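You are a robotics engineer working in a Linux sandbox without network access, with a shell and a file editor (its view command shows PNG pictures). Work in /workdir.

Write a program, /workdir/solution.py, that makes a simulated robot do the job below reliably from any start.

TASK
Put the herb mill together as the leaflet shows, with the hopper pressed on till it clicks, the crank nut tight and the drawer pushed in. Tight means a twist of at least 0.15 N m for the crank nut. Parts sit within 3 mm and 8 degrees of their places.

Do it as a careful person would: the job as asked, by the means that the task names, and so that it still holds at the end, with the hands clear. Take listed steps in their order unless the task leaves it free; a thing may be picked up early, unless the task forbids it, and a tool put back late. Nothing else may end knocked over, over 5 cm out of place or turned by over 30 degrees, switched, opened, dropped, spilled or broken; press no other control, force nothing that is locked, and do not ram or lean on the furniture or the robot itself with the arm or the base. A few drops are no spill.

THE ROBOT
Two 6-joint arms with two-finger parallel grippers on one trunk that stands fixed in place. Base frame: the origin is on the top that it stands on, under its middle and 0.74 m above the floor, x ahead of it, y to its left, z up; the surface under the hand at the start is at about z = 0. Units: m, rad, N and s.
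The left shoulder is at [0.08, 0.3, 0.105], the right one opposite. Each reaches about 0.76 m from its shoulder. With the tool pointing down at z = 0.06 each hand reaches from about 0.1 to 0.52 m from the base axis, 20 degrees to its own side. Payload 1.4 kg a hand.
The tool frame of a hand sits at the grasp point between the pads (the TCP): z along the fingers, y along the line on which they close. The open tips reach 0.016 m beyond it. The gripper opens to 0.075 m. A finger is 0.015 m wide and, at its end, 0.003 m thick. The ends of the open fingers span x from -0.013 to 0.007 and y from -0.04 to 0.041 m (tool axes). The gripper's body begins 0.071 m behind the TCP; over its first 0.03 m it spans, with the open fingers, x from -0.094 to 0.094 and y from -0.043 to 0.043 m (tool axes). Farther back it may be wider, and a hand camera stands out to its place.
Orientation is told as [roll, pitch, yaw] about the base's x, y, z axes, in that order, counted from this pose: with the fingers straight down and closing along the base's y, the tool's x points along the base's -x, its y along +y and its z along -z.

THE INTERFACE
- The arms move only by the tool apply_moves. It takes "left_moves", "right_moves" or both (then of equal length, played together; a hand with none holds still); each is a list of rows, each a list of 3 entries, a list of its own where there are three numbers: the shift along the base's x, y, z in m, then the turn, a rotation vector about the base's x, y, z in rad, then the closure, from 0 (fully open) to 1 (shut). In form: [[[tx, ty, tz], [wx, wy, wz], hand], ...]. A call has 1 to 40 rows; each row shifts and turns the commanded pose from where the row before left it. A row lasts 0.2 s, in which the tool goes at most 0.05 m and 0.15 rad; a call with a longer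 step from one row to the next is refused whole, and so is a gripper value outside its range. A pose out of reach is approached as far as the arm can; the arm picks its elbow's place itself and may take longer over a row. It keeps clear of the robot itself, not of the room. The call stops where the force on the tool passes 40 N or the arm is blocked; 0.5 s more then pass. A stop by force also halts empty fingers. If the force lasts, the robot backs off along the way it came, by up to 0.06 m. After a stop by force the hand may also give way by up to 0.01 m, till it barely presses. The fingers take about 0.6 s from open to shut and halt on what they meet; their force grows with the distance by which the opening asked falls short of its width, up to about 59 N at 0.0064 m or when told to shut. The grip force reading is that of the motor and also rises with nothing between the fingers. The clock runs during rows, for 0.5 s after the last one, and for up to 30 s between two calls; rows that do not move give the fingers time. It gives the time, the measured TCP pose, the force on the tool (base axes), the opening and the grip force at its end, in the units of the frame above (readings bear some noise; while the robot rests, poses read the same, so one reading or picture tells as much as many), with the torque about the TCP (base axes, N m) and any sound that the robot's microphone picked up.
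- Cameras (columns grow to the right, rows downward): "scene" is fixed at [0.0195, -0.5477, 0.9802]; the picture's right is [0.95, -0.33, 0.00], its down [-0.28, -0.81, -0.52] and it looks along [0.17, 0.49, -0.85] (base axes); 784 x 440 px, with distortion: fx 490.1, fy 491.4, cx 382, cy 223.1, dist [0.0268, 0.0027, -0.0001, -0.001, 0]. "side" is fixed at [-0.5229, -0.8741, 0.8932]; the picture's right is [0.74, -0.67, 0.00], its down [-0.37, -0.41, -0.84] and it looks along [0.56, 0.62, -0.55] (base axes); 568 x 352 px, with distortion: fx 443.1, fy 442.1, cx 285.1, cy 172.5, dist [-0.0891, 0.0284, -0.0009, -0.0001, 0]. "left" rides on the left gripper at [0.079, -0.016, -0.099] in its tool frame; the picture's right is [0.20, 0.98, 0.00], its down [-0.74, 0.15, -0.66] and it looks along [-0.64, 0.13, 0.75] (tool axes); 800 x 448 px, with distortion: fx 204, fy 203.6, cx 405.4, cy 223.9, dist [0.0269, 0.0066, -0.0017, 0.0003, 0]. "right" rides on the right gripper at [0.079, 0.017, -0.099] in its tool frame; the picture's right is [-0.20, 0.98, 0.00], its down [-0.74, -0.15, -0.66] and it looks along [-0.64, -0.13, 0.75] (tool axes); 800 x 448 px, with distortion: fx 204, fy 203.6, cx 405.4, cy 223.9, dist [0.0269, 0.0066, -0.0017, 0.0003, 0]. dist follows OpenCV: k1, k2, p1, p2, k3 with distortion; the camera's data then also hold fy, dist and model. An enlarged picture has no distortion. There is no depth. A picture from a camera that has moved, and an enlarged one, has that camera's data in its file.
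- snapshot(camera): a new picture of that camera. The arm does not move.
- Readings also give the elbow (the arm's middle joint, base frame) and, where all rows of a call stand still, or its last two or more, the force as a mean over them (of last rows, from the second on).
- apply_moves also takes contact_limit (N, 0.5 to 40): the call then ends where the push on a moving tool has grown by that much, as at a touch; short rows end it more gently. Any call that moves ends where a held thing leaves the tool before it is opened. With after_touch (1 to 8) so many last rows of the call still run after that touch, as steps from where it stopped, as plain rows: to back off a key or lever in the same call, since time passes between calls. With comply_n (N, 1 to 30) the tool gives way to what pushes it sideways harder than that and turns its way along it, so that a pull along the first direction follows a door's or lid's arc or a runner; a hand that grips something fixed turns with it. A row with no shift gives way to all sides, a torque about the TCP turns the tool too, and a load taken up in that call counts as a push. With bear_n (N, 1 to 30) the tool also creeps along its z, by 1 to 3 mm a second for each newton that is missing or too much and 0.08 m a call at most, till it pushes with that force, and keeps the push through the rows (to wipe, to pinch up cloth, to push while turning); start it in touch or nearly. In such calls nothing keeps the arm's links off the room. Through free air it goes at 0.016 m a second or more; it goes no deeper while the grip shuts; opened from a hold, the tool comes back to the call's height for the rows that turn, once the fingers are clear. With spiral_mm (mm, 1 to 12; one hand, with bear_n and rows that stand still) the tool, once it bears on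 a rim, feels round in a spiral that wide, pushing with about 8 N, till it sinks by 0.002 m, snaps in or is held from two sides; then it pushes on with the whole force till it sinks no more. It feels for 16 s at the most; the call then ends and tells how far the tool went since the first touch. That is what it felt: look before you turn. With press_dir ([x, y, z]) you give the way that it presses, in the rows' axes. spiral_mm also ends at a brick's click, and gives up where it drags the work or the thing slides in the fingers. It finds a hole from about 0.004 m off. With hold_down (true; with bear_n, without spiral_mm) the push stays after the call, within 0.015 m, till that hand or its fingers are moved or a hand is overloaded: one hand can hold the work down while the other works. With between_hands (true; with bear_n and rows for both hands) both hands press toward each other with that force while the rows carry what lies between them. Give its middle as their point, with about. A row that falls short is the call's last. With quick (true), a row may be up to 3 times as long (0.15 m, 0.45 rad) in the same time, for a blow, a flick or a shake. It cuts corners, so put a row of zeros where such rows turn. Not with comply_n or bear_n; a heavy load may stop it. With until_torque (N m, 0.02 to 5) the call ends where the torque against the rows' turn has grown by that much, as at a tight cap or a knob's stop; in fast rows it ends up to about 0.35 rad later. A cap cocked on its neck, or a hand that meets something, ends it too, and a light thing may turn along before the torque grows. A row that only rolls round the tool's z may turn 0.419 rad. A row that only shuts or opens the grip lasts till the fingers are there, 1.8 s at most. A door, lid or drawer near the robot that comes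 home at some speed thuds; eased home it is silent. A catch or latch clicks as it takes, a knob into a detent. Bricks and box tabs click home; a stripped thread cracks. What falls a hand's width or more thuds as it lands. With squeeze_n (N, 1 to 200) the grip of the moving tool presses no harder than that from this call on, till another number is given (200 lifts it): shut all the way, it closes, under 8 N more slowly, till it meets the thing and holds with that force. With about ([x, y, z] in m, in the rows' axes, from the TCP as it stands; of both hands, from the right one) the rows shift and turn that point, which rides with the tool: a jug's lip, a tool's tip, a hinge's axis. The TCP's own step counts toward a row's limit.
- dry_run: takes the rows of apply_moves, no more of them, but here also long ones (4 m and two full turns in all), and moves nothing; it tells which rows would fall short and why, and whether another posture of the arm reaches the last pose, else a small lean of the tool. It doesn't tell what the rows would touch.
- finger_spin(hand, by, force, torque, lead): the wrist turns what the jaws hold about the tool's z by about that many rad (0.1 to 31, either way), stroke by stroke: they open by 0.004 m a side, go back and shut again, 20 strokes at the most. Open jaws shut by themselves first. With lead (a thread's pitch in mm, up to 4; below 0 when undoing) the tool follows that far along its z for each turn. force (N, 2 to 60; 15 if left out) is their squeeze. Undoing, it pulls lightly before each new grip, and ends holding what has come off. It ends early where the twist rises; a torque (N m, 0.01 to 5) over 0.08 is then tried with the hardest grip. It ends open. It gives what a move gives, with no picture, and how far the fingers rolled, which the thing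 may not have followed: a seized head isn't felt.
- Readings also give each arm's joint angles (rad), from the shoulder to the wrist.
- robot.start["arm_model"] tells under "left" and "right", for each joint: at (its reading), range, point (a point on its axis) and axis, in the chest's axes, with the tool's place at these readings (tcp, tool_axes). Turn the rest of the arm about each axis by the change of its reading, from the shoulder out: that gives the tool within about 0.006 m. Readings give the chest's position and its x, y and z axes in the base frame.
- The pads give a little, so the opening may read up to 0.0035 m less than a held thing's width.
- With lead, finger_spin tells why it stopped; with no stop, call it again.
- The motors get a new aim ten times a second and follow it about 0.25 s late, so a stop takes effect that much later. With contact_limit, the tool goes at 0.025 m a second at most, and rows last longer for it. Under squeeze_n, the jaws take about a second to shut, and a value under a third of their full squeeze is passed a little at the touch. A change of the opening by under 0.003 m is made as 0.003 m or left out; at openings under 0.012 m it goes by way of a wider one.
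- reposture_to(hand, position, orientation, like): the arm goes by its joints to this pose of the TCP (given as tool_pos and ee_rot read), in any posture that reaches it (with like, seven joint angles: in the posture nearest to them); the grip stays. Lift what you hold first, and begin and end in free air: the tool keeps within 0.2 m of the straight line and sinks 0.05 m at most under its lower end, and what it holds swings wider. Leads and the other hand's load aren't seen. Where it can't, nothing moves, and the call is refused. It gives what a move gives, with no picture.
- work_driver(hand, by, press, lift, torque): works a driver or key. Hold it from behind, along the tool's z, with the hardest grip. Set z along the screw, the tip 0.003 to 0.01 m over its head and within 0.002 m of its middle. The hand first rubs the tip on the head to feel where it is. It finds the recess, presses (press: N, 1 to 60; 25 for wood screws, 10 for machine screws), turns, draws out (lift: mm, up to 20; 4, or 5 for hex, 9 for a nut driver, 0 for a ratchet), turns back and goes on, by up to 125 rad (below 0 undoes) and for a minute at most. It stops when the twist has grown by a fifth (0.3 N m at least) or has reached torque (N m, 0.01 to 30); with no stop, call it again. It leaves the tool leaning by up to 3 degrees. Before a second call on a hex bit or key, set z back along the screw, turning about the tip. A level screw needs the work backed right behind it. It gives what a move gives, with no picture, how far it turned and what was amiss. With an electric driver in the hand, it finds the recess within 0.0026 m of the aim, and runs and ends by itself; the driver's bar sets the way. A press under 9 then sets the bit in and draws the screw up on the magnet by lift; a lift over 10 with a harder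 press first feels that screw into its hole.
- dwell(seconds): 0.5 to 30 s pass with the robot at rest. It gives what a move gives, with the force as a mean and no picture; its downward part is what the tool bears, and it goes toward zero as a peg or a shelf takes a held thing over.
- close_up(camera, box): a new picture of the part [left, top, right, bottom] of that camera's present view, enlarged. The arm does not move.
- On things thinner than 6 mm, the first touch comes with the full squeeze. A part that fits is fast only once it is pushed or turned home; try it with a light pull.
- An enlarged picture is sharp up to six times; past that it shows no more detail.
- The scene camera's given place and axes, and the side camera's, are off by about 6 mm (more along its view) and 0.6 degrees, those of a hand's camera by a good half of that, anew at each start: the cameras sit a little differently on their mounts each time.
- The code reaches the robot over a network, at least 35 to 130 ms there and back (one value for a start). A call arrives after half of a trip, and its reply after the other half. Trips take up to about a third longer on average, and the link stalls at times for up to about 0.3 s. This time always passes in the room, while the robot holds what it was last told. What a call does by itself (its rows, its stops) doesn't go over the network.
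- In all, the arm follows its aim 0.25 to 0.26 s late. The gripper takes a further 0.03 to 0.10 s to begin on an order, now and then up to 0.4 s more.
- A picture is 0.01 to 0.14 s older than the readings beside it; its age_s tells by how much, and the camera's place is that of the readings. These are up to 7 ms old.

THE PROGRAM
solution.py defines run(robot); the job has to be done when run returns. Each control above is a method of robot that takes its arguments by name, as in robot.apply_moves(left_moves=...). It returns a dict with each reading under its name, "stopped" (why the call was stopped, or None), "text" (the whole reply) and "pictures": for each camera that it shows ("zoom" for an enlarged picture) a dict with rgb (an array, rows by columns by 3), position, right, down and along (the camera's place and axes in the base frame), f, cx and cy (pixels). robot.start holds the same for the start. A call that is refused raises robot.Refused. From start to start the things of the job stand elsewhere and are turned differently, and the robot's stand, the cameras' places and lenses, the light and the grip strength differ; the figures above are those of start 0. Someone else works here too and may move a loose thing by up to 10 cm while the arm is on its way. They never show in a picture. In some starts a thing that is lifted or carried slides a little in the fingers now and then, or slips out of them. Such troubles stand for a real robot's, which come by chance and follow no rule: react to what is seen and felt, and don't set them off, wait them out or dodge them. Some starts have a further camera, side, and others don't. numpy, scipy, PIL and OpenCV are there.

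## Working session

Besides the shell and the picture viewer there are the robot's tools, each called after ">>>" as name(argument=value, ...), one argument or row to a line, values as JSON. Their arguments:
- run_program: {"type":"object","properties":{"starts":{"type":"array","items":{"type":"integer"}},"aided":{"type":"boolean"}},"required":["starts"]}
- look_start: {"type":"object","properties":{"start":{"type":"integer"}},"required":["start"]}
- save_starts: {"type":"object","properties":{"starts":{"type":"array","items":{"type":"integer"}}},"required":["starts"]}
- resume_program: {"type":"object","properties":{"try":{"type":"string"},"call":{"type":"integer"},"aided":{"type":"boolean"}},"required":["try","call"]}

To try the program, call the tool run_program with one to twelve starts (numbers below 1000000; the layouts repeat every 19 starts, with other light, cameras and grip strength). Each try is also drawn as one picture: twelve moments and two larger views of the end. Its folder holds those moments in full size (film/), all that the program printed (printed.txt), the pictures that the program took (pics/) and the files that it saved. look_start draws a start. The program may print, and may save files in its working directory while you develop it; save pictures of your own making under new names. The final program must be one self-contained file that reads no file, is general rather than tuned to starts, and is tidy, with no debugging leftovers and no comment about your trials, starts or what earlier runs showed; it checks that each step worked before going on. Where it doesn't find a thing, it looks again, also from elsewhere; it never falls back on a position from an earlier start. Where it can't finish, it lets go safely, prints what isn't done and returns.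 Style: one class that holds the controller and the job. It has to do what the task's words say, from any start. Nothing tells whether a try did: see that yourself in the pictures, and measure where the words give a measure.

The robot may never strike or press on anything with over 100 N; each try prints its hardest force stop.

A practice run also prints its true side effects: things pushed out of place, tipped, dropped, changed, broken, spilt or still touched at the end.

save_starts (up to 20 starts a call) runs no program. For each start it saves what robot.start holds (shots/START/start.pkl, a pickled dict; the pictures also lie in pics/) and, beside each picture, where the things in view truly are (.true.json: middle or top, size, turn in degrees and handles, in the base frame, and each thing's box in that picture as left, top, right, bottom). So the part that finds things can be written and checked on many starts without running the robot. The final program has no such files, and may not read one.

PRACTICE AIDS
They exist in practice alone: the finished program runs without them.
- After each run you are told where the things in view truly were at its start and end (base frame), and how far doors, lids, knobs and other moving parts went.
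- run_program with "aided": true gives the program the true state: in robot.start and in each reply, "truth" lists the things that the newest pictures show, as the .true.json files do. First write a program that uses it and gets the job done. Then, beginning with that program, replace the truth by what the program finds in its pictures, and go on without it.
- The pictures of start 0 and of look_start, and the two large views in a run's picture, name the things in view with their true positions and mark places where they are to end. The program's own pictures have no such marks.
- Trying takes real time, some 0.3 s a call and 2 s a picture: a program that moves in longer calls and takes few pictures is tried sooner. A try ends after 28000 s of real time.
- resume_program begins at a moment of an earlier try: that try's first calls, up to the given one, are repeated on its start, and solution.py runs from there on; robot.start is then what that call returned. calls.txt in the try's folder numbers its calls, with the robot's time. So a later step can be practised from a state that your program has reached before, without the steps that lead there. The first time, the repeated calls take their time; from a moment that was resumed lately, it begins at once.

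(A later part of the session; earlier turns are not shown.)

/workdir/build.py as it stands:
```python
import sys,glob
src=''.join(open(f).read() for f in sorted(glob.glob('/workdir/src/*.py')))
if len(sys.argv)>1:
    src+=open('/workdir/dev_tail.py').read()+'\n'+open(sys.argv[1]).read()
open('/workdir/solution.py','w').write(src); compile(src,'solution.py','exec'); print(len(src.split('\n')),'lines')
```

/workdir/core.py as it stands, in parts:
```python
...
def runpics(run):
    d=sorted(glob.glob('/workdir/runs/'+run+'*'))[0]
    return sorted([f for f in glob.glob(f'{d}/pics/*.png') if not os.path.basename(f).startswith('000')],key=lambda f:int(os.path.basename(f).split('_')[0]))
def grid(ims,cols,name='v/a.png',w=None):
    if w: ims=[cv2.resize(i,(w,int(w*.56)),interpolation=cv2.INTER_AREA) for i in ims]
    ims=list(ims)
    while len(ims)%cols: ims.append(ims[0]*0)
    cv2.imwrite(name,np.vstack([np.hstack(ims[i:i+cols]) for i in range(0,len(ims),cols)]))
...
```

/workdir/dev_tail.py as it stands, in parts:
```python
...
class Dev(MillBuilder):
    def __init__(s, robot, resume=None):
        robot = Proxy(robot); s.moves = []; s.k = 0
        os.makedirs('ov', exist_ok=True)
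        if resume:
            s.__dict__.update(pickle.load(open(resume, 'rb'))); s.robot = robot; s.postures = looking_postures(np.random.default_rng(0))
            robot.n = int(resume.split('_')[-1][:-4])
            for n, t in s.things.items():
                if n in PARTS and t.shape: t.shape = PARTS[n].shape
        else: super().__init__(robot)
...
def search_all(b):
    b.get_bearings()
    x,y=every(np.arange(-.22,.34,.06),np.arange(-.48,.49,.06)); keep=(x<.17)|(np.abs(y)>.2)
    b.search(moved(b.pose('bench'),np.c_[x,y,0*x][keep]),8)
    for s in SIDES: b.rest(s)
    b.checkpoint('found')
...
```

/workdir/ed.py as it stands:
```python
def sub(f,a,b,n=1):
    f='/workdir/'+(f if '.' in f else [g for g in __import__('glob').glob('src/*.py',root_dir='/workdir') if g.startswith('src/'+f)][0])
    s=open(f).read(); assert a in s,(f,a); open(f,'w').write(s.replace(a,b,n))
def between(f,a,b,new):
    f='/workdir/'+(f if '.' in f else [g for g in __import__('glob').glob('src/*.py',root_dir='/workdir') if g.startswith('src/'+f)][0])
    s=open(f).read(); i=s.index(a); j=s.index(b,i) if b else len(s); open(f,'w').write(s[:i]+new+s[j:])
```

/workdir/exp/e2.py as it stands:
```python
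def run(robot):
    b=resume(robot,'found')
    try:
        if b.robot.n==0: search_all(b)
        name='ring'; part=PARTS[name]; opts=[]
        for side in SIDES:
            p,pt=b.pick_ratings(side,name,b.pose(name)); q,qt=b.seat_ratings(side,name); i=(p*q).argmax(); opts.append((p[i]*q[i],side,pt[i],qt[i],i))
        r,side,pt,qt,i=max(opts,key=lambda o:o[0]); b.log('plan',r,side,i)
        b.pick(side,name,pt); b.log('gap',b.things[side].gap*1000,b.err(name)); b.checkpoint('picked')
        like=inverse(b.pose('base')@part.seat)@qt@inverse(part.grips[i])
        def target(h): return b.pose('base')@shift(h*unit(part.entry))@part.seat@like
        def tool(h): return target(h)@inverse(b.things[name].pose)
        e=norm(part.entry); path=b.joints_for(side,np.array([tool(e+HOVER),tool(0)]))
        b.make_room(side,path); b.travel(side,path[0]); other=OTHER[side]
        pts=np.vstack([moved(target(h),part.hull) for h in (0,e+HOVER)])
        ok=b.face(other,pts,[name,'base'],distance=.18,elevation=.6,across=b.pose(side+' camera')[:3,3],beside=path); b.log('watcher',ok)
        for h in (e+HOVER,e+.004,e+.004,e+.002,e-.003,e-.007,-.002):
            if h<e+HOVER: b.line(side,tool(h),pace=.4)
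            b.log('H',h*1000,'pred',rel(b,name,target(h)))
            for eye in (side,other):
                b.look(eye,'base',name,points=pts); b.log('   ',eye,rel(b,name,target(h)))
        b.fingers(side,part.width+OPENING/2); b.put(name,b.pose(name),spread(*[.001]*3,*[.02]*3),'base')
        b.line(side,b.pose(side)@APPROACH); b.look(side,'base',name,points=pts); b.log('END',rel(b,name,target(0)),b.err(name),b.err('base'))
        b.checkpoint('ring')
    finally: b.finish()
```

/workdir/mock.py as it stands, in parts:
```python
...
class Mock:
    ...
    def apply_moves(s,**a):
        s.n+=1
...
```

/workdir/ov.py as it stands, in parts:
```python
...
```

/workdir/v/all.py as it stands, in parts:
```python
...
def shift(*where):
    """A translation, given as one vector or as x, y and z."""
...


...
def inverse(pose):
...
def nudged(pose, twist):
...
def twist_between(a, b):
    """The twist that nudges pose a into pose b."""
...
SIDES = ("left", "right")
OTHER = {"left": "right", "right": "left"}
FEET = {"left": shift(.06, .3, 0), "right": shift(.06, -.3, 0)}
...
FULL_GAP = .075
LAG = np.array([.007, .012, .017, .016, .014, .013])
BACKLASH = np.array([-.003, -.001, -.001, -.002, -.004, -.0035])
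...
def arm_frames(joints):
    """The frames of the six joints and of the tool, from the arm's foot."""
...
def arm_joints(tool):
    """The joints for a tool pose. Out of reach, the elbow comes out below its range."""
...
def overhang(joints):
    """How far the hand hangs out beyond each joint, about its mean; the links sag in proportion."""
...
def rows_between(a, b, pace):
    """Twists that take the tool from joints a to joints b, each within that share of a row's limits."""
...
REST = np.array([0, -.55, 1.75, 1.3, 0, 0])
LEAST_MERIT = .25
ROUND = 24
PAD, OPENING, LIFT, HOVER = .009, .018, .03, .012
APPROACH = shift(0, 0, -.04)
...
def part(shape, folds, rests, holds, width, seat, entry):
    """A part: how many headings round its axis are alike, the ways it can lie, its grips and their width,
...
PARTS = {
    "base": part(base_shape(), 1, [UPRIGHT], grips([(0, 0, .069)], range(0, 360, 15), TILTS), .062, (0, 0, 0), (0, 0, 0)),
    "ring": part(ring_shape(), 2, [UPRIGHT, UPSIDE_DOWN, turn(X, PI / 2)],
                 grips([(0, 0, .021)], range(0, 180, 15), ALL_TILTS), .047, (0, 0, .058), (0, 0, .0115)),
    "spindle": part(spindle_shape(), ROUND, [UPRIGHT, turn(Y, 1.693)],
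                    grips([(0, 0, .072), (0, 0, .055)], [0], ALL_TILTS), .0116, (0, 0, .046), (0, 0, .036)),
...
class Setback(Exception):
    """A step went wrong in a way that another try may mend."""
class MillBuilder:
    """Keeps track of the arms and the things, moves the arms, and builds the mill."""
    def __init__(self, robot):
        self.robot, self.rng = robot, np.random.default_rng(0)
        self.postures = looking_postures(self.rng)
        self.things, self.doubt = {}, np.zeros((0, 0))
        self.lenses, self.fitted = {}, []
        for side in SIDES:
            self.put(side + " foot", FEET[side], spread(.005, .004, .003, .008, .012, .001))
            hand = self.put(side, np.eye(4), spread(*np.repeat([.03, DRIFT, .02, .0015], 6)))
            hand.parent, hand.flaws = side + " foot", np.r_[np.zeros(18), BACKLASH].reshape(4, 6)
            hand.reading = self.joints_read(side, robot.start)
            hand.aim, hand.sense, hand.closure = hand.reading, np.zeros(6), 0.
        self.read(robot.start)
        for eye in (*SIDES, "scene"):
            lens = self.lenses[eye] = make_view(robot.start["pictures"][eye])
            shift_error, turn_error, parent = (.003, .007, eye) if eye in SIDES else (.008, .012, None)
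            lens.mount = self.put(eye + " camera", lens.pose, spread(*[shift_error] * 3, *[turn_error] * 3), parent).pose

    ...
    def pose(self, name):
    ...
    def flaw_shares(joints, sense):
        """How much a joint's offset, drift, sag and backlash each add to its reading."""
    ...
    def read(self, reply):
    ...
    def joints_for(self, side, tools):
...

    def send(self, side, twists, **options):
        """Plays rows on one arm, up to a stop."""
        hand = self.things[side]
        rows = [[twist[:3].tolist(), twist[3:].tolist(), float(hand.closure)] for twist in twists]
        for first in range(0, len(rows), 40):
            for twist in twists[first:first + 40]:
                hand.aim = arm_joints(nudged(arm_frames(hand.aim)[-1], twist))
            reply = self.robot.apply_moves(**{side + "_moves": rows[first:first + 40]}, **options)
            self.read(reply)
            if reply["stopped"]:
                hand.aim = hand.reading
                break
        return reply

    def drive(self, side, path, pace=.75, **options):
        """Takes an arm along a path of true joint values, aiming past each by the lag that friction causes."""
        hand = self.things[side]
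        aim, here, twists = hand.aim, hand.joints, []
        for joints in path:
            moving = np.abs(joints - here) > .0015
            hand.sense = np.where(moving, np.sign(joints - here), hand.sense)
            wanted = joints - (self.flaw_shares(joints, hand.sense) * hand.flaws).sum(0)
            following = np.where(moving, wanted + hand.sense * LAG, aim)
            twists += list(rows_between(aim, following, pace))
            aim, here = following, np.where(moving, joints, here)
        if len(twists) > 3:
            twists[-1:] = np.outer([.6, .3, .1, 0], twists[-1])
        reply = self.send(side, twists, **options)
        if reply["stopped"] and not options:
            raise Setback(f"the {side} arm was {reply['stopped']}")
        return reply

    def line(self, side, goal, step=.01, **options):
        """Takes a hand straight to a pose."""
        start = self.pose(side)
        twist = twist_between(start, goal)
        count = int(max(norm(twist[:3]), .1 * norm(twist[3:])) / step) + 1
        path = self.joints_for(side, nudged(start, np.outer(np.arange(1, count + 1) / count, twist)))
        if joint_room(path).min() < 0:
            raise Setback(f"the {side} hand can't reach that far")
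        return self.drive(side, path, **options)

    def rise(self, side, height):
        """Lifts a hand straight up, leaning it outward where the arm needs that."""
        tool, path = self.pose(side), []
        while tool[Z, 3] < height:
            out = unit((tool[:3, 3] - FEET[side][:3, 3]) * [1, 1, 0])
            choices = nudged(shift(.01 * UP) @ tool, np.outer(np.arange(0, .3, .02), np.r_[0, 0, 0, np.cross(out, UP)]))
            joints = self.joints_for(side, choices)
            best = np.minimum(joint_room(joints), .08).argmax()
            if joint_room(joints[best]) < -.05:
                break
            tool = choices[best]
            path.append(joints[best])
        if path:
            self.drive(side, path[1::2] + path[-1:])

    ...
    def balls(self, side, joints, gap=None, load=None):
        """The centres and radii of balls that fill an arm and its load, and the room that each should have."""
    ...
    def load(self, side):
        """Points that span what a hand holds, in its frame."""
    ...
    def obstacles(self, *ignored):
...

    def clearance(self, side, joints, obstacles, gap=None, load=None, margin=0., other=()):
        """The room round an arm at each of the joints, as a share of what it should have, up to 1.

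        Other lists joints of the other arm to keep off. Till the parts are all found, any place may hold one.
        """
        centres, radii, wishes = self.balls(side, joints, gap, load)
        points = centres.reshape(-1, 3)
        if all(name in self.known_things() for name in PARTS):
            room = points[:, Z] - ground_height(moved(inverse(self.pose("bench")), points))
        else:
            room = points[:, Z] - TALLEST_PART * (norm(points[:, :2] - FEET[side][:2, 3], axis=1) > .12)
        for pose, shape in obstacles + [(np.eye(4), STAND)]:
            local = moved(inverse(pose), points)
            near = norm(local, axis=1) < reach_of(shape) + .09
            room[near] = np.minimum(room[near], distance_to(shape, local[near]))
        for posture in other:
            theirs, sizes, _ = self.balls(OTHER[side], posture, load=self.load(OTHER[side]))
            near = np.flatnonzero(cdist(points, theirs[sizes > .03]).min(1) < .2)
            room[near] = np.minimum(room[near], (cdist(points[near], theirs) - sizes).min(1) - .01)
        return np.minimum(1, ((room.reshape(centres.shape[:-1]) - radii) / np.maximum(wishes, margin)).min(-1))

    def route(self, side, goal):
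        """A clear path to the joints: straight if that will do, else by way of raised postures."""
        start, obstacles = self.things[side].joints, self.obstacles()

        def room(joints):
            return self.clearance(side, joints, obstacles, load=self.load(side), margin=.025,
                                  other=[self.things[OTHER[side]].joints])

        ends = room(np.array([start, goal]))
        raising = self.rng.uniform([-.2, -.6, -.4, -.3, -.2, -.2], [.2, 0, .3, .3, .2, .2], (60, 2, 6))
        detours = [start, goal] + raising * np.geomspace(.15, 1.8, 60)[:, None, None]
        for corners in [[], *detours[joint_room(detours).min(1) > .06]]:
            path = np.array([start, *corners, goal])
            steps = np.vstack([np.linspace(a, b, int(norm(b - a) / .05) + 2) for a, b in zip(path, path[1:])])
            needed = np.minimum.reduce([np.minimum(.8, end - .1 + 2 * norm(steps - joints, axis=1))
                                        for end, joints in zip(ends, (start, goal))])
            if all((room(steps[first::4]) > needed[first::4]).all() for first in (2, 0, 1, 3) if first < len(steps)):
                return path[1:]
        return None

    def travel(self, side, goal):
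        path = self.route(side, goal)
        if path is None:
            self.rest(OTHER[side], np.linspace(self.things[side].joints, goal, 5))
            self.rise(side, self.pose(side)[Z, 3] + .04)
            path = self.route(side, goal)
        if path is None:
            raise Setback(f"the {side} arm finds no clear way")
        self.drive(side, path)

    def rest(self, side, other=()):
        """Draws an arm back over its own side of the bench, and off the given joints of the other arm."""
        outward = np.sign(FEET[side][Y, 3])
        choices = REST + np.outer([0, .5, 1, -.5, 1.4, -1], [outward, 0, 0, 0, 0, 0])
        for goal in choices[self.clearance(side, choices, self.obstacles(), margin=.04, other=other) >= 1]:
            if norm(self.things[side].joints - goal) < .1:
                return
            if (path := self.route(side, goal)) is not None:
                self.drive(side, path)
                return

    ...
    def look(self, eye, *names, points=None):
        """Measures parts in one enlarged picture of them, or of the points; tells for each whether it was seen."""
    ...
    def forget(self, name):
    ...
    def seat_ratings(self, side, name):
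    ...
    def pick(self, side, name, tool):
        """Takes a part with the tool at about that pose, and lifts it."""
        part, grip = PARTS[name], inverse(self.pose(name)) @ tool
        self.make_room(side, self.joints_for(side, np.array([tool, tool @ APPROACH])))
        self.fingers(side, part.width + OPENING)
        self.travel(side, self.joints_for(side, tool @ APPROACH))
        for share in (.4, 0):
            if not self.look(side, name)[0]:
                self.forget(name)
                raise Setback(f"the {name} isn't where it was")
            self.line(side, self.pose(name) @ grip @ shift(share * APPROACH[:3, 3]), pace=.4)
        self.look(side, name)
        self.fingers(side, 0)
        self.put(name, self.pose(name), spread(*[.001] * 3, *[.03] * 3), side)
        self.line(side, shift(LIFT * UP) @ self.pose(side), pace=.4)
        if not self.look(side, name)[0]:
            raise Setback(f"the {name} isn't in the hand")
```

```bash
cd /workdir; python3 - <<'E'
from ed import *
sub('a','LAG = np.array([.007, .012, .017, .016, .014, .013])','LAG, LOAD_LAG = np.array([.007, .019, .015, .015, .014, .013]), np.array([0, .07, .06, 0, 0, 0])')
sub('f','''            hand.aim, hand.sense, hand.closure = hand.reading, np.zeros(6), 0.
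''','''            hand.aim, hand.sense, hand.closure = hand.reading, np.zeros(6), 0.
            hand.droop, hand.lag = np.zeros(6), LAG
''')
between('g','    def send(self','    def line(self','''    def send(self, side, twists, **options):
        """Plays rows on one arm, up to a stop."""
        hand = self.things[side]
        rows = [[twist[:3].tolist(), twist[3:].tolist(), float(hand.closure)] for twist in twists]
        for first in range(0, len(rows), 40):
            for twist in twists[first:first + 40]:
                hand.aim = arm_joints(nudged(arm_frames(hand.aim)[-1], twist))
            reply = self.robot.apply_moves(**{side + "_moves": rows[first:first + 40]}, **options)
            self.read(reply)
            if reply["stopped"]:
                hand.aim = hand.reading
                break
            if "out of reach" in reply["text"]:
                hand.aim = hand.reading + self.lead(hand, hand.reading)
                raise Setback(f"the {side} arm can't get there")
        return reply

    @staticmethod
    def lead(hand, joints):
        """How far the motors' aim has to lie past the joints, against friction and weight."""
        return hand.droop + hand.sense * (hand.lag + LOAD_LAG * overhang(joints))

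    def drive(self, side, path, pace=.75, free=True, **options):
        """Takes an arm along a path of true joint values. Where it moves freely, it learns its lead."""
        hand = self.things[side]
        aim, here, twists = hand.aim, hand.joints, []
        for joints in path:
            moving = np.abs(joints - here) > .0015
            hand.sense = np.where(moving, np.sign(joints - here), hand.sense)
            wanted = joints - (self.flaw_shares(joints, hand.sense) * hand.flaws).sum(0)
            following = np.where(moving, wanted + self.lead(hand, joints), aim)
            twists += list(rows_between(aim, following, pace))
            aim, here = following, np.where(moving, joints, here)
        driven = aim != hand.aim
        twists[-1:] = np.outer([.6, .3, .1, 0] if len(twists) > 3 else [1, 0], twists[-1])
        reply = self.send(side, twists, **options)
        if reply["stopped"] and free:
            raise Setback(f"the {side} arm was {reply['stopped']}")
        if free:
            short = np.clip(hand.aim - hand.reading - self.lead(hand, hand.reading), -.03, .03) * driven
            hand.droop, hand.lag = hand.droop + .4 * short, hand.lag + .15 * short * hand.sense
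        return reply

''')
sub('g','''    def clearance(self, side, joints, obstacles, gap=None, load=None, margin=0., other=()):
        """The room round an arm at each of the joints, as a share of what it should have, up to 1.

        Other lists joints of the other arm to keep off. Till the parts are all found, any place may hold one.
        """''','''    def apart(self, side, joints, others):
        """For each of an arm's joints, its distance from the other arm at any of that one's."""
        centres, radii, _ = self.balls(side, joints, load=self.load(side))
        theirs, sizes, _ = self.balls(OTHER[side], np.array(others), load=self.load(OTHER[side]))
        mine, few = (np.flatnonzero((size > .015) | (np.arange(len(size)) % 5 == 0)) for size in (radii, sizes))
        between = cdist(centres[:, mine].reshape(-1, 3), theirs[:, few].reshape(-1, 3)) - np.tile(sizes[few], len(theirs))
        return (between.min(1).reshape(len(joints), -1) - radii[mine]).min(1)

    def clearance(self, side, joints, obstacles, gap=None, load=None, margin=0., other=None):
        """The room round an arm at each of the joints, as a share of what it should have, up to 1.

        Other lists joints of the other arm to keep off. Till the parts are all found, any place may hold one.
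        """''')
between('g','        for posture in other:','    def route','''        shares = ((room.reshape(centres.shape[:-1]) - radii) / np.maximum(wishes, margin)).min(-1)
        if other is not None:
            shares = np.minimum(shares, 1 + (self.apart(side, joints, other) - ARMS_APART) / .03)
        return np.minimum(1, shares)

''')
between('g','    def rest(self',None,'''    def rest(self, side, other=None):
        """Draws an arm back over its own side of the bench, and off the given joints of the other arm."""
        choices = REST + np.outer([0, .5, 1, -.5, 1.4, -1], [np.sign(FEET[side][Y, 3]), 0, 0, 0, 0, 0])
        room = self.clearance(side, choices, self.obstacles(), load=self.load(side), margin=.02, other=other)
        for goal in choices[room > .9]:
            if norm(self.things[side].joints - goal) < .1:
                return
            if (path := self.route(side, goal)) is not None:
                self.drive(side, path)
                return

    def make_room(self, side, postures):
        """Has the other arm keep off these joints of an arm."""
        if self.apart(side, postures, [self.things[OTHER[side]].joints]).min() < ARMS_APART:
            self.rest(OTHER[side], postures)
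''')
sub('e','LEAST_MERIT = .25\n','ARMS_APART = .08\nLEAST_MERIT = .25\n')
sub('dev_tail.py',"            robot.n = int(","""            for h in SIDES: s.things[h].__dict__.setdefault('droop', np.zeros(6)); s.things[h].__dict__.setdefault('lag', LAG)
            robot.n = int(""")
E
cat >> mock.py <<'E'
def restore(pat):
    f=sorted(glob.glob('/workdir/runs/'+pat))[-1]; k=int(f.split('start')[1].split('/')[0].split('_')[0]); b=MillBuilder(Mock(k)); fresh=b.things
    b.__dict__.update(pickle.load(open(f,'rb')))
    for n,t in b.things.items():
        if n in PARTS and t.shape: t.shape=PARTS[n].shape
        if n in SIDES:
            for key,v in vars(fresh[n]).items(): t.__dict__.setdefault(key,v)
            b.robot.q[n]=t.reading.copy(); b.robot.cmd[n]=arm_frames(t.aim)[-1]; b.robot.gap[n]=t.gap
    return b
E
python3 - <<'E'
from mock import *
b=restore('013_start5/ck_picked*'); side='left'; name='ring'; part=PARTS[name]
q,qt=b.seat_ratings(side,name); d=[norm(twist_between(g,inverse(b.things[name].pose))*[9,9,9,1,1,1]) for g in part.grips]; print(np.sort(d)[:3]); i=np.argmin(d); print(q[i])
goal=b.joints_for(side,shift(0,0,.0235)@qt[i]); st=b.things[side].joints; print(st,goal)
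S=np.linspace(st,goal,20); print(b.clearance(side,S,b.obstacles(),load=b.load(side),margin=.025,other=[b.things['right'].joints]))
print(b.route(side,goal))
E
```

```text
[0.7803 0.7885 0.793 ]
0.9438746032839654
[-0.0352  0.5625  1.358   0.8808 -0.1084 -0.2755] [-0.8038  0.3242  1.4964  1.1011  0.337   0.9215]
[ 0.7315  0.8235  0.9179  0.7471  0.8471  0.8368  0.9629  1.      1.      0.9502  0.8875  0.9315  1.      0.8894  0.526   0.3491  0.1409 -0.3026 -0.7013 -0.839 ]
[[-0.0311  0.4985  1.3743  0.835  -0.1284 -0.2807]
 [-0.7964  0.297   1.4843  1.1172  0.312   0.9343]
 [-0.8038  0.3242  1.4964  1.1011  0.337   0.9215]]
```

```bash
cd /workdir; python3 - <<'E'
from ed import *
sub('g','''        ends = room(np.array([start, goal]))
''','''        ends = room(np.array([start, goal]))
        if ends[1] < 0:
            return None
''')
sub('g','''    def travel(self, side, goal):
        path''','''    def travel(self, side, goal):
        self.make_room(side, goal[None])
        path''')
sub('g','''    def rise(self''','''    def settle(self, side, goal, within=.001):
        """Takes a hand straight to a pose near by, and mends what it falls short of it."""
        for _ in range(4):
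            miss = twist_between(self.pose(side), goal)
            if norm(miss[:3]) + .03 * norm(miss[3:]) < within:
                break
            self.line(side, goal, pace=.4)

    def rise(self''')
sub('i','''        for share in (.4, 0):
            if not self.look(side, name)[0]:
                self.forget(name)
                raise Setback(f"the {name} isn't where it was")
            self.line(side, self.pose(name) @ grip @ shift(share * APPROACH[:3, 3]), pace=.4)
        self.look(side, name)
''','''        for share, within in ((.4, .005), (.07, .003), (0, .0015)):
            if not self.look(side, name)[0]:
                self.forget(name)
                raise Setback(f"the {name} isn't where it was")
            self.settle(side, self.pose(name) @ grip @ shift(share * APPROACH[:3, 3]), within)
''')
sub('exp/e2.py',"b.line(side,tool(h),pace=.4)","b.settle(side,tool(h),.0008) if h>e else b.line(side,tool(h),pace=.4,free=False)")
sub('exp/e2.py',"        if b.robot.n==0: search_all(b)\n","        if b.robot.n==0: search_all(b)\n        for s in SIDES: b.rest(s)\n")
E
python3 build.py exp/e2.py; ls runs/013*/ck*
```

```text
1579 lines
runs/013_start0/ck_found_62.pkl
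runs/013_start5/ck_found_62.pkl
runs/013_start5/ck_picked_72.pkl
```

>>> resume_program(
  try="013_start0",
  call=62,
  aided=true,
)

```text
start 0: the program ran to its end; ended at 193 s after 46 calls; force stops 0; side effects: none; picture: runs/014_start0/film.png
truly, at the start (base frame, m): mill base middle [0.356, -0.025, 0.035], turned -60.0 degrees; ring burr middle [0.2, 0.041, 0.012], turned -126.0 degrees; burr spindle middle [0.13, 0.167, 0.056], turned 5.0 degrees; bearing bush middle [0.327, -0.212, 0.018], turned -63.0 degrees; hopper lid middle [0.378, -0.376, 0.019], turned 75.0 degrees; mill crank middle [0.145, -0.132, 0.017], turned 58.0 degrees; mill drawer middle [0.37, 0.364, 0.027], turned 150.0 degrees; mill hopper middle [0.253, 0.221, 0.038], turned -71.0 degrees; crank nut middle [0.293, -0.415, 0.015], turned -161.0 degrees; parts board middle [0.316, 0.277, 0.009], turned -90.0 degrees; parts board middle [0.318, -0.303, 0.004], turned -90.0 degrees; leaflet middle [0.578, -0.012, 0.133], turned -90.0 degrees
truly, at the end (base frame, m): mill base middle [0.356, -0.025, 0.035], turned -60.0 degrees; ring burr middle [0.366, -0.018, 0.07], turned 120.0 degrees; burr spindle middle [0.13, 0.167, 0.056], turned 5.0 degrees; bearing bush middle [0.327, -0.212, 0.018], turned -63.0 degrees; hopper lid middle [0.378, -0.376, 0.019], turned 75.0 degrees; mill crank middle [0.145, -0.132, 0.017], turned 58.0 degrees; mill drawer middle [0.37, 0.364, 0.027], turned 150.0 degrees; mill hopper middle [0.253, 0.221, 0.038], turned -71.0 degrees; crank nut middle [0.293, -0.415, 0.015], turned -161.0 degrees; parts board middle [0.316, 0.277, 0.009], turned -90.0 degrees; leaflet middle [0.578, -0.012, 0.133], turned -90.0 degrees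; parts board middle [0.318, -0.303, 0.004], turned -90.0 degrees
```

```bash
cd /workdir; cut -c1-200 runs/014_start0/log.txt | sed 's/{.pace.: 0.4}//; s/  */ /g'; python3 ov.py 014_0 4 450 72-199
```

```text
 63 146.6 drive left by [-31.7 135. 126.1] to [253.1 299.1 260.4] err [ 1.8 -0.7 0.2 -1.4 -3.3 -0.3] dq [-3.4 2.9 -0.2 -6. -0.8 -3.3] F [ 0.9 -1.4 -2.7] 
 64 149.4 drive right by [ -86.6 -132.8 73.2] to [ 260.3 -303. 256.8] err [-0.5 2.2 0.5 -1.1 -2.9 3.3] dq [16.5 -3.2 0.1 0.2 8.8 10. ] F [-0.3 2.1 -3.5] 
 64 149.4 plan 0.9293991549130853 right 266
 66 156.3 drive right by [ -50.3 329.5 -187.4] to [209.4 28.3 70.2] err [-0.2 1.3 -1.7 5.1 3.4 6.8] dq [-0.5 2.5 3.5 -7.8 -6. -6.7] F [-1.8 -4.4 -1.1] 
 67 156.3 match right ring score 0.65 sur 4 n 347 d [-2.5 -0.2 1.8 14.7 19. 2.7] sd [ 3.5 3.5 3.4 12.6 11.5 9.9] px/mm 6.1
 68 157.8 drive right by [ -3.6 3.3 -20.4] to [205. 32.8 46.7] err [ 0.3 1.6 0.5 1.8 -1.3 0.7] dq [ 1. 3.4 -6.7 1.1 0.5 0.3] F [ 1.2 -0.6 1.1] 
 69 157.8 match right ring score 0.66 sur 1 n 340 d [-0.6 0.3 0.3 7.3 4.1 2.3] sd [1.1 1.4 1.4 6.9 6.1 6.9] px/mm 7.3
 70 159.1 drive right by [ -1.4 2.2 -13.4] to [202.8 35.5 33.7] err [ 0.1 -0.1 0.9 4.8 -2.1 0.4] dq [-0.4 -5.5 4.2 -3.8 -0. -0.8] F [ 1.4 -0.2 2.2] 
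 71 159.1 match right ring score 0.66 sur 0 n 335 d [-0.1 0.4 0.1 3.4 0.2 1. ] sd [0.9 1. 1. 5.2 4.8 5.6] px/mm 7.6
 72 160.2 drive right by [ 0.6 1.3 -4.2] to [202.3 36.1 30.9] err [ 0.5 0.5 -0.7 0. 2.1 -1.1] dq [-1.7 4. -2.6 -0.5 -2. -0.4] F [-0.4 -2.5 -0.1] 
 74 163.3 drive right by [ 0. -0. 30.] to [203. 37.2 60.1] err [ -3.2 -4.6 -9.6 -30.8 14.1 0.3] dq [ 2.8 17.8 13.7 1.8 -0.8 2.4] F [-0.7 -0.6 -3.8] 
 75 163.3 match right ring score 0.75 sur 3 n 328 d [ 1. 0.8 -1.1 -6.6 -11.7 -2.7] sd [ 1. 1. 1. 30.1 30.1 30.3] px/mm 7.6
 75 163.3 gap 47.1 [ 0.9 -2.3 1.3] tilt 2/2 yaw 53/-126.0
 76 169.1 drive right by [166.3 -54.7 61. ] to [364.7 -22.9 111.9] err [ -1.6 -3.4 -2.8 -18.1 12.3 2.1] dq [-1.3 6.6 -0.2 14.3 4.1 -4.6] F [-0.1 1. -0.3] 
 77 171.9 drive left by [ 90.6 -110.5 -140.5] to [345.4 188.4 122.8] err [ 0.6 1.4 -1.7 7.9 5.9 -0.3] dq [ 1. 8.3 -5. 5. -7.1 3.5] F [-0.9 1. 1.5] 
 77 171.9 watcher True
 77 171.9 H 23.5 pred off [ -2. -4.3 -3.3 -18.6 14.2 2. ] sd [ 2.3 2.3 2.5 10.1 10.3 10.9]
 78 171.9 match right base score 0.38 sur 2 n 163 d [-0.8 1.7 1.2 3.8 6.2 0.4] sd [2.7 2.7 2.5 7.9 8.3 7.8] px/mm 4.6
 78 171.9 match right ring score 0.79 sur 0 n 328 d [ 0.1 -0.1 -0.2 -1.8 3.1 -0.1] sd [0.5 0.2 0.4 6.2 6.1 7.6] px/mm 5.5
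 78 171.9 right off [ -1.9 -5.6 -4.2 -22.4 12.1 1.4] sd [0.6 0.2 0.6 5.7 5.8 6.8]
 79 171.9 match left base score 0.32 sur 1 n 243 d [-2.1 -2. -0.1 -0.3 3.7 -2.1] sd [ 3.4 2.5 3. 7.6 10.6 8. ] px/mm 4.6
 79 171.9 match left ring score 0.51 sur 3 n 216 d [ 1. -1.1 -1. 5.5 8.4 7. ] sd [0.7 1. 0.8 6.7 6.8 7.6] px/mm 5.1
 79 171.9 left off [ -1.5 -5.5 -4.6 -20.8 15. 3.9] sd [0.2 0.2 0.3 4.8 4.9 5.4]
 80 173.4 drive right by [ 1. 4.9 -3.5] to [364.2 -22.9 104.6] err [-2.6 0.1 -3. -9.4 15.7 -1.8] dq [ 2.9 10.9 -5.4 13. -2.5 5.4] F [ 3.2 2.4 -0.3] 
 81 174.4 drive right by [ 2.6 -0.1 3. ] to [364.2 -22.9 104.6] err [ 1.3 -1.1 -2.2 -6.4 4.4 -4.9] dq [-3.3 8.6 -4.7 3.8 2.1 1.1] F [3.6 3.8 0.7] 
 82 175.3 drive right by [-1.3 1.1 2.2] to [364.2 -22.9 104.6] err [-0.6 1.1 -1.1 -1.8 0.2 1.9] dq [ 3.6 2.7 0.2 -1.4 1.5 1.3] F [ 4.4 4.9 -0.4] 
 83 176.3 drive right by [ 0.6 -1.1 1.1] to [364.2 -22.9 104.6] err [ 0.4 -0.6 -0. 5.3 -2.9 2.8] dq [ -2.6 -6.8 10.6 -10.1 -3.2 -4.7] F [4.7 5.6 0.1] 
 83 176.3 H 15.5 pred off [ 0.4 -0.5 -0. 5.3 -2.9 2.8] sd [1.1 1.1 1.5 6.2 6.4 6.2]
 84 176.3 match right base score 0.41 sur 2 n 153 d [-0.5 -0.8 0.7 -0.2 6. -1.3] sd [1.4 1.3 1.5 5. 5.2 4.6] px/mm 4.9
 84 176.3 match right ring score 0.80 sur 0 n 328 d [ 0. -0. -0. -2. -0.6 -0.5] sd [0.3 0.1 0.3 4. 4. 4.7] px/mm 5.7
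 84 176.3 right off [ 0.2 0.7 -0.4 5.5 -6.3 4.1] sd [0.4 0.2 0.5 4.3 4.4 5. ]
 85 176.3 match left base score 0.32 sur 1 n 216 d [ 0.6 -0.2 -0.3 2.2 -5.8 1.6] sd [0.6 0.9 0.6 3.9 3.9 3.9] px/mm 5.1
 85 176.3 match left ring score 0.65 sur 3 n 217 d [ 0.7 -1.1 -0.5 4.2 5.6 7.6] sd [0.5 0.7 0.6 4.6 4.6 5.2] px/mm 5.5
 85 176.3 left off [ 0.3 0.7 -0.3 6.5 -4.3 5.7] sd [0.2 0.2 0.2 3.9 3.9 4.4]
 86 177.8 drive right by [-0.1 -0.5 0.3] to [364.1 -23.1 104.8] err [ 1.2 -1.1 0.2 -1.1 -4.3 -6.7] dq [-2.3 -2. 2.2 -2.2 4.7 3.3] F [-5.4 -4.7 -4.6] 
 87 178.9 drive right by [-1.2 1.1 -0.2] to [364.1 -23.1 104.8] err [ 0.6 -0.5 0.5 0.4 2.4 2.3] dq [-2.7 1.9 -4.7 3.9 -3.1 -4.5] F [-4.2 -4. -4.1] 
 88 180.1 drive right by [-0.6 0.5 -0.5] to [364.1 -23.1 104.8] err [-0.1 0.4 0.2 -0.9 1.2 7.7] dq [ 0.8 2.3 -4.4 2.8 -1.8 -6.7] F [4.5 4. 0.2] 
 88 180.1 H 15.5 pred off [-0.1 0.4 0.2 -0.9 1.2 7.7] sd [1. 1. 0.8 4.6 4.6 5.9]
 89 180.1 match right base score 0.42 sur 2 n 149 d [-0.5 0.3 0.2 0.7 6.2 2.3] sd [1.1 1.2 0.9 3.7 3.8 4.9] px/mm 5.0
 89 180.1 match right ring score 0.78 sur 0 n 328 d [-0.1 -0.1 0. -2.6 -1.2 -1. ] sd [0.2 0.1 0.2 3.2 3.2 3.8] px/mm 5.9
 89 180.1 right off [-0. 0.8 0.2 -1.3 -1. 5.5] sd [0.4 0.2 0.4 3.6 3.7 4.6]
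 90 180.1 match left base score 0.33 sur 1 n 215 d [ 0.4 -0. 0. 1.3 -6.2 -0.5] sd [0.5 0.7 0.5 3.1 3.2 3.3] px/mm 5.1
 90 180.1 match left ring score 0.61 sur 2 n 208 d [ 0.3 -0.8 0.1 2.3 3.2 0.9] sd [0.4 0.6 0.5 3.8 3.8 4.6] px/mm 5.5
 90 180.1 left off [-0.2 0.7 0.5 -0.6 0.2 5.5] sd [0.2 0.2 0.2 3.4 3.4 4.1]
 91 181.3 drive right by [ 0.1 -0.7 -2.5] to [364.1 -23. 102.8] err [ 0.3 -1. -1.9 -0.7 0.9 -3.8] dq [-2.3 -0.8 8.8 -6.7 0.3 1.5] F [ 4.5 4.8 -0.3] 
 92 182.3 drive right by [-0.3 1. 1.9] to [364.1 -23. 102.8] err [ 0.8 0.6 1.8 2.4 -6.2 -5.9] dq [ 0.7 -1.9 -3.7 0.1 4. 5.9] F [ 1.5 0.8 -3.8] 
 93 183.5 drive right by [-0.8 -0.6 -1.8] to [364.1 -23. 102.8] err [-1.3 -0.4 -0.7 0.4 3. -1.8] dq [ 0.5 -3.4 7.5 -1.9 -1.7 2.8] F [ 0.7 0. -0.2] 
 94 184.4 drive right by [1.3 0.4 0.7] to [364.1 -23. 102.8] err [-1.3 -0.8 -0.9 -3.9 2.2 6.2] dq [ 1.3 -2. 6. -0.4 0.1 -5.1] F [-3.8 -4.3 -3.4] 
 94 184.4 H 13.5 pred off [-1.3 -0.9 -0.9 -3.9 2.2 6.2] sd [1. 1. 1.3 4.8 4.9 4.7]
 95 184.4 match right base score 0.41 sur 0 n 143 d [-0.1 0.3 -0. 1.4 2.8 -0.4] sd [1.2 1.2 1.3 4.2 4.4 3.9] px/mm 5.0
 95 184.4 match right ring score 0.78 sur 0 n 328 d [-0.1 -0. 0. -1.9 -1.8 -2.5] sd [0.2 0.1 0.2 2.8 2.8 3.3] px/mm 5.8
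 95 184.4 right off [-1.5 -0.8 -0.6 -4.4 1.6 5. ] sd [0.4 0.2 0.4 3.3 3.3 3.9]
 96 184.4 match left base score 0.32 sur 1 n 203 d [ 0.3 0.1 -0.1 1.7 -4.9 0.1] sd [0.5 0.6 0.5 2.7 2.8 2.9] px/mm 5.1
 96 184.4 match left ring score 0.63 sur 10 n 215 d [ 0.7 -0.2 0.4 1.3 5.1 5.9] sd [0.5 0.5 0.5 3.4 3.4 3.9] px/mm 5.6
 96 184.4 left off [-1.3 -0.8 -0.3 -3.4 2.5 5.2] sd [0.2 0.2 0.2 3.1 3.1 3.6]
 97 185.7 drive right by [ 1.1 0.7 -4.7] to [364. -23. 97.9] err [ 0.7 0.6 0.4 -1.2 -3.7 -3.4] dq [ 1.3 1.9 -4.3 0.9 4.4 3.8] F [ 0.6 -0.3 -0.2] {'pace': 0.4, 'free': False}
 97 185.7 H 8.5 pred off [ 0.8 0.5 0.4 -1.2 -3.7 -3.4] sd [0.7 0.7 0.8 3.8 3.8 4.2]
 98 185.7 match right base score 0.48 sur 1 n 143 d [-0.1 -0.6 0.2 -0.3 2.9 1.1] sd [0.9 0.8 0.8 3.2 3.3 3.5] px/mm 5.1
 98 185.7 match right ring score 0.80 sur 0 n 307 d [ 0. 0. -0.1 -0.4 -2.4 -2.3] sd [0.2 0.1 0.2 2.5 2.5 3. ] px/mm 5.8
 98 185.7 right off [ 0.5 0.7 0.6 1. -4.7 -3.4] sd [0.3 0.2 0.3 2.9 3. 3.7]
 99 185.7 match left base score 0.34 sur 2 n 192 d [ 0.3 -0. -0.3 0.7 -6.6 -1.4] sd [0.5 0.6 0.4 2.4 2.6 2.6] px/mm 5.0
 99 185.7 match left ring score 0.62 sur 1 n 184 d [ 0.2 0.2 -0.1 1. 1.1 2.3] sd [0.4 0.5 0.4 3. 3. 3.7] px/mm 5.4
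 99 185.7 left off [ 0.7 0.7 0.5 1.2 -4.1 -3.1] sd [0.2 0.2 0.2 2.8 2.8 3.4]
 100 187.0 drive right by [-0.6 -0.7 -4.5] to [363.9 -23. 94. ] err [ 0.7 0.6 1.2 -1.4 -3.1 -2.3] dq [ 1.4 2.5 -8.6 5. 4. 2.8] F [0.9 0.3 1. ] {'pace': 0.4, 'free': False}
 100 187.0 H 4.5 pred off [ 0.8 0.6 1.2 -1.4 -3.1 -2.3] sd [0.5 0.5 0.5 3.2 3.2 3.6]
 101 187.0 match right base score 0.51 sur 1 n 136 d [ 0. 0.3 0.1 1.6 2.1 -0.2] sd [0.6 0.6 0.5 2.7 2.7 2.9] px/mm 5.2
 101 187.0 match right ring score 0.82 sur 1 n 281 d [ 0. 0. -0.1 0.1 -3.6 -4.4] sd [0.2 0.1 0.2 2.3 2.2 2.7] px/mm 5.9
 101 187.0 right off [ 0.4 0.8 1.2 -1.5 -3.8 -2.9] sd [0.3 0.2 0.3 2.7 2.7 3.3]
 102 187.0 match left base score 0.38 sur 2 n 179 d [ 0.5 -0.2 -0.2 -0. -7.3 -1. ] sd [0.4 0.5 0.4 2.2 2.3 2.4] px/mm 5.0
 102 187.0 match left ring score 0.69 sur 4 n 169 d [-0.9 2.2 1.4 5.2 -0.1 2.9] sd [0.3 0.5 0.4 2.8 2.8 3.2] px/mm 5.4
 102 187.0 left off [ 0.4 0.8 1.4 -0.6 -3.2 -2.5] sd [0.2 0.2 0.2 2.6 2.6 3. ]
 103 188.2 drive right by [-0.3 -0.9 -7.9] to [363.8 -22.9 87.5] err [ 0.1 0.8 1.6 -1.5 -2.9 1.1] dq [ 2.5 1.3 -8.3 5.9 3.2 0.7] F [0.5 0.8 1.5] {'pace': 0.4, 'free': False}
 103 188.2 H -2.0 pred off [ 0.2 0.8 1.6 -1.5 -2.9 1.1] sd [0.7 0.8 0.7 3.2 3.2 3.9]
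 104 188.2 match right base score 0.52 sur 1 n 132 d [-0.6 0.1 0.4 -0.4 1.2 1.7] sd [0.8 0.8 0.7 2.7 2.8 3.3] px/mm 5.2
 104 188.2 match right ring score 0.83 sur 1 n 265 d [ 0.1 -0. -0.1 -1.2 -3.6 -4.2] sd [0.2 0.1 0.1 2.1 2.1 2.5] px/mm 5.7
 104 188.2 right off [ 0.4 0.7 1.7 -1.2 -4.3 0.1] sd [0.3 0.2 0.3 2.6 2.6 3.1]
 105 188.2 match left base score 0.40 sur 2 n 178 d [ 0.4 -0.4 -0.3 -0.1 -6.4 -0.4] sd [0.4 0.5 0.4 2. 2.2 2.2] px/mm 5.1
 105 188.2 match left ring score 0.69 sur 1 n 160 d [ 0.3 -0.5 -0.3 0.9 5.8 4.7] sd [0.4 0.4 0.4 2.6 2.7 3.1] px/mm 5.4
 105 188.2 left off [ 0.4 0.7 1.7 -0.9 -3.4 0.4] sd [0.2 0.2 0.2 2.5 2.5 2.9]
 107 193.1 drive right by [-10.4 -3. 38.5] to [353.5 -24.9 127.7] err [ 1.5 2.2 6.5 20.3 -18.2 -3. ] dq [ 0.4 -14.8 -1.9 -10. -1.2 4. ] F [ 1.2 -0.5 -2.3] 
 108 193.1 match right base score 0.52 sur 1 n 198 d [ 0.6 0.2 -0.1 -0.9 -3.2 -0.2] sd [1.5 1.5 1.5 4.5 4.6 4.6] px/mm 4.8
 108 193.1 match right ring score 0.78 sur 1 n 272 d [ 0.7 -0.3 -0.6 -5. -12.3 -5. ] sd [ 1.1 1. 1.1 20.1 20.1 20.2] px/mm 5.2
 108 193.1 END off [ 0.6 0.7 -0.5 -7. -15.7 -4. ] sd [0.6 0.3 0.6 6.9 6.7 8.6] [ 0.2 -3.5 1.1] tilt 0/0 yaw -61/120.0 [-1.1 -3.6 0.8] tilt 1/0 yaw -61/-60.0
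 108 193.1 cpu 2.811901375
```

View /workdir/v/a.png

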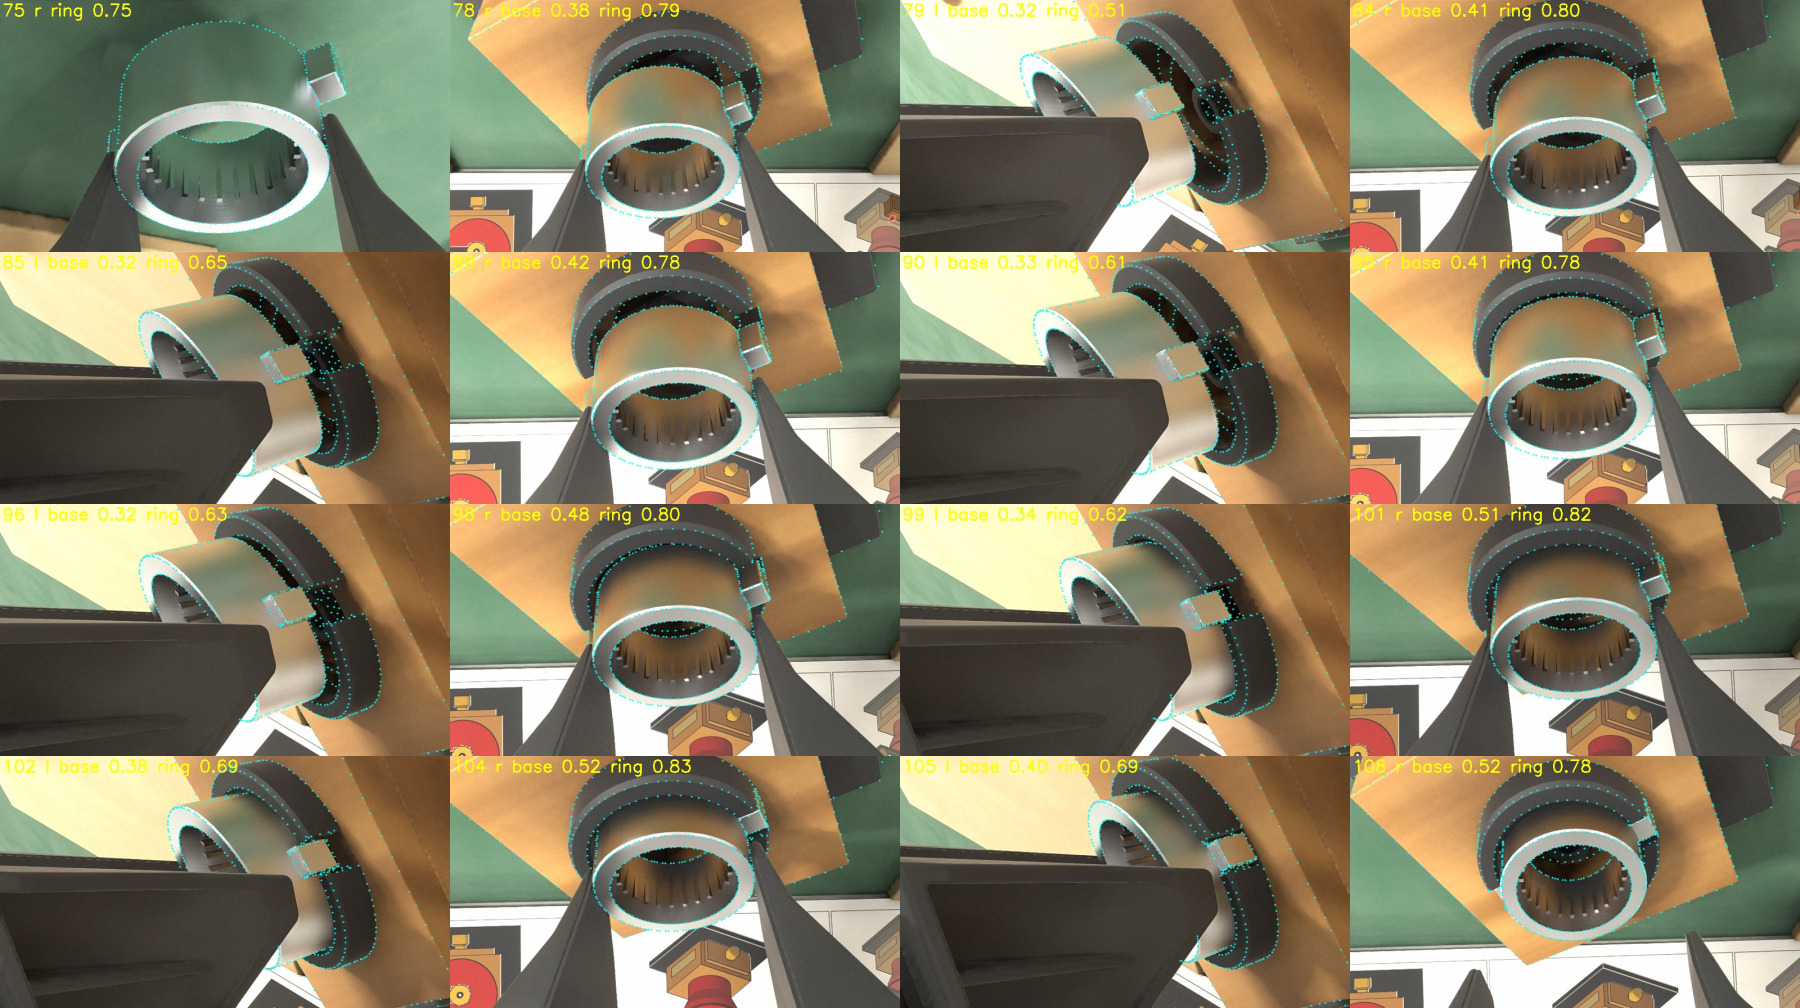

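```bash
cd /workdir; tail -3 runs/014_start0/calls.txt | cut -c1-200; ls runs/014_start0/ck*; python3 - <<'E'
from core import *
fs=runpics('014_start0'); print(len(fs))
grid([cv2.imread(f) for f in (fs[4],fs[5],fs[-2],fs[-1])],2)
E
```

```text
106 190.7 s apply_moves
107 193.1 s apply_moves
108 193.1 s close_up
runs/014_start0/ck_picked_75.pkl
runs/014_start0/ck_ring_108.pkl
20
```

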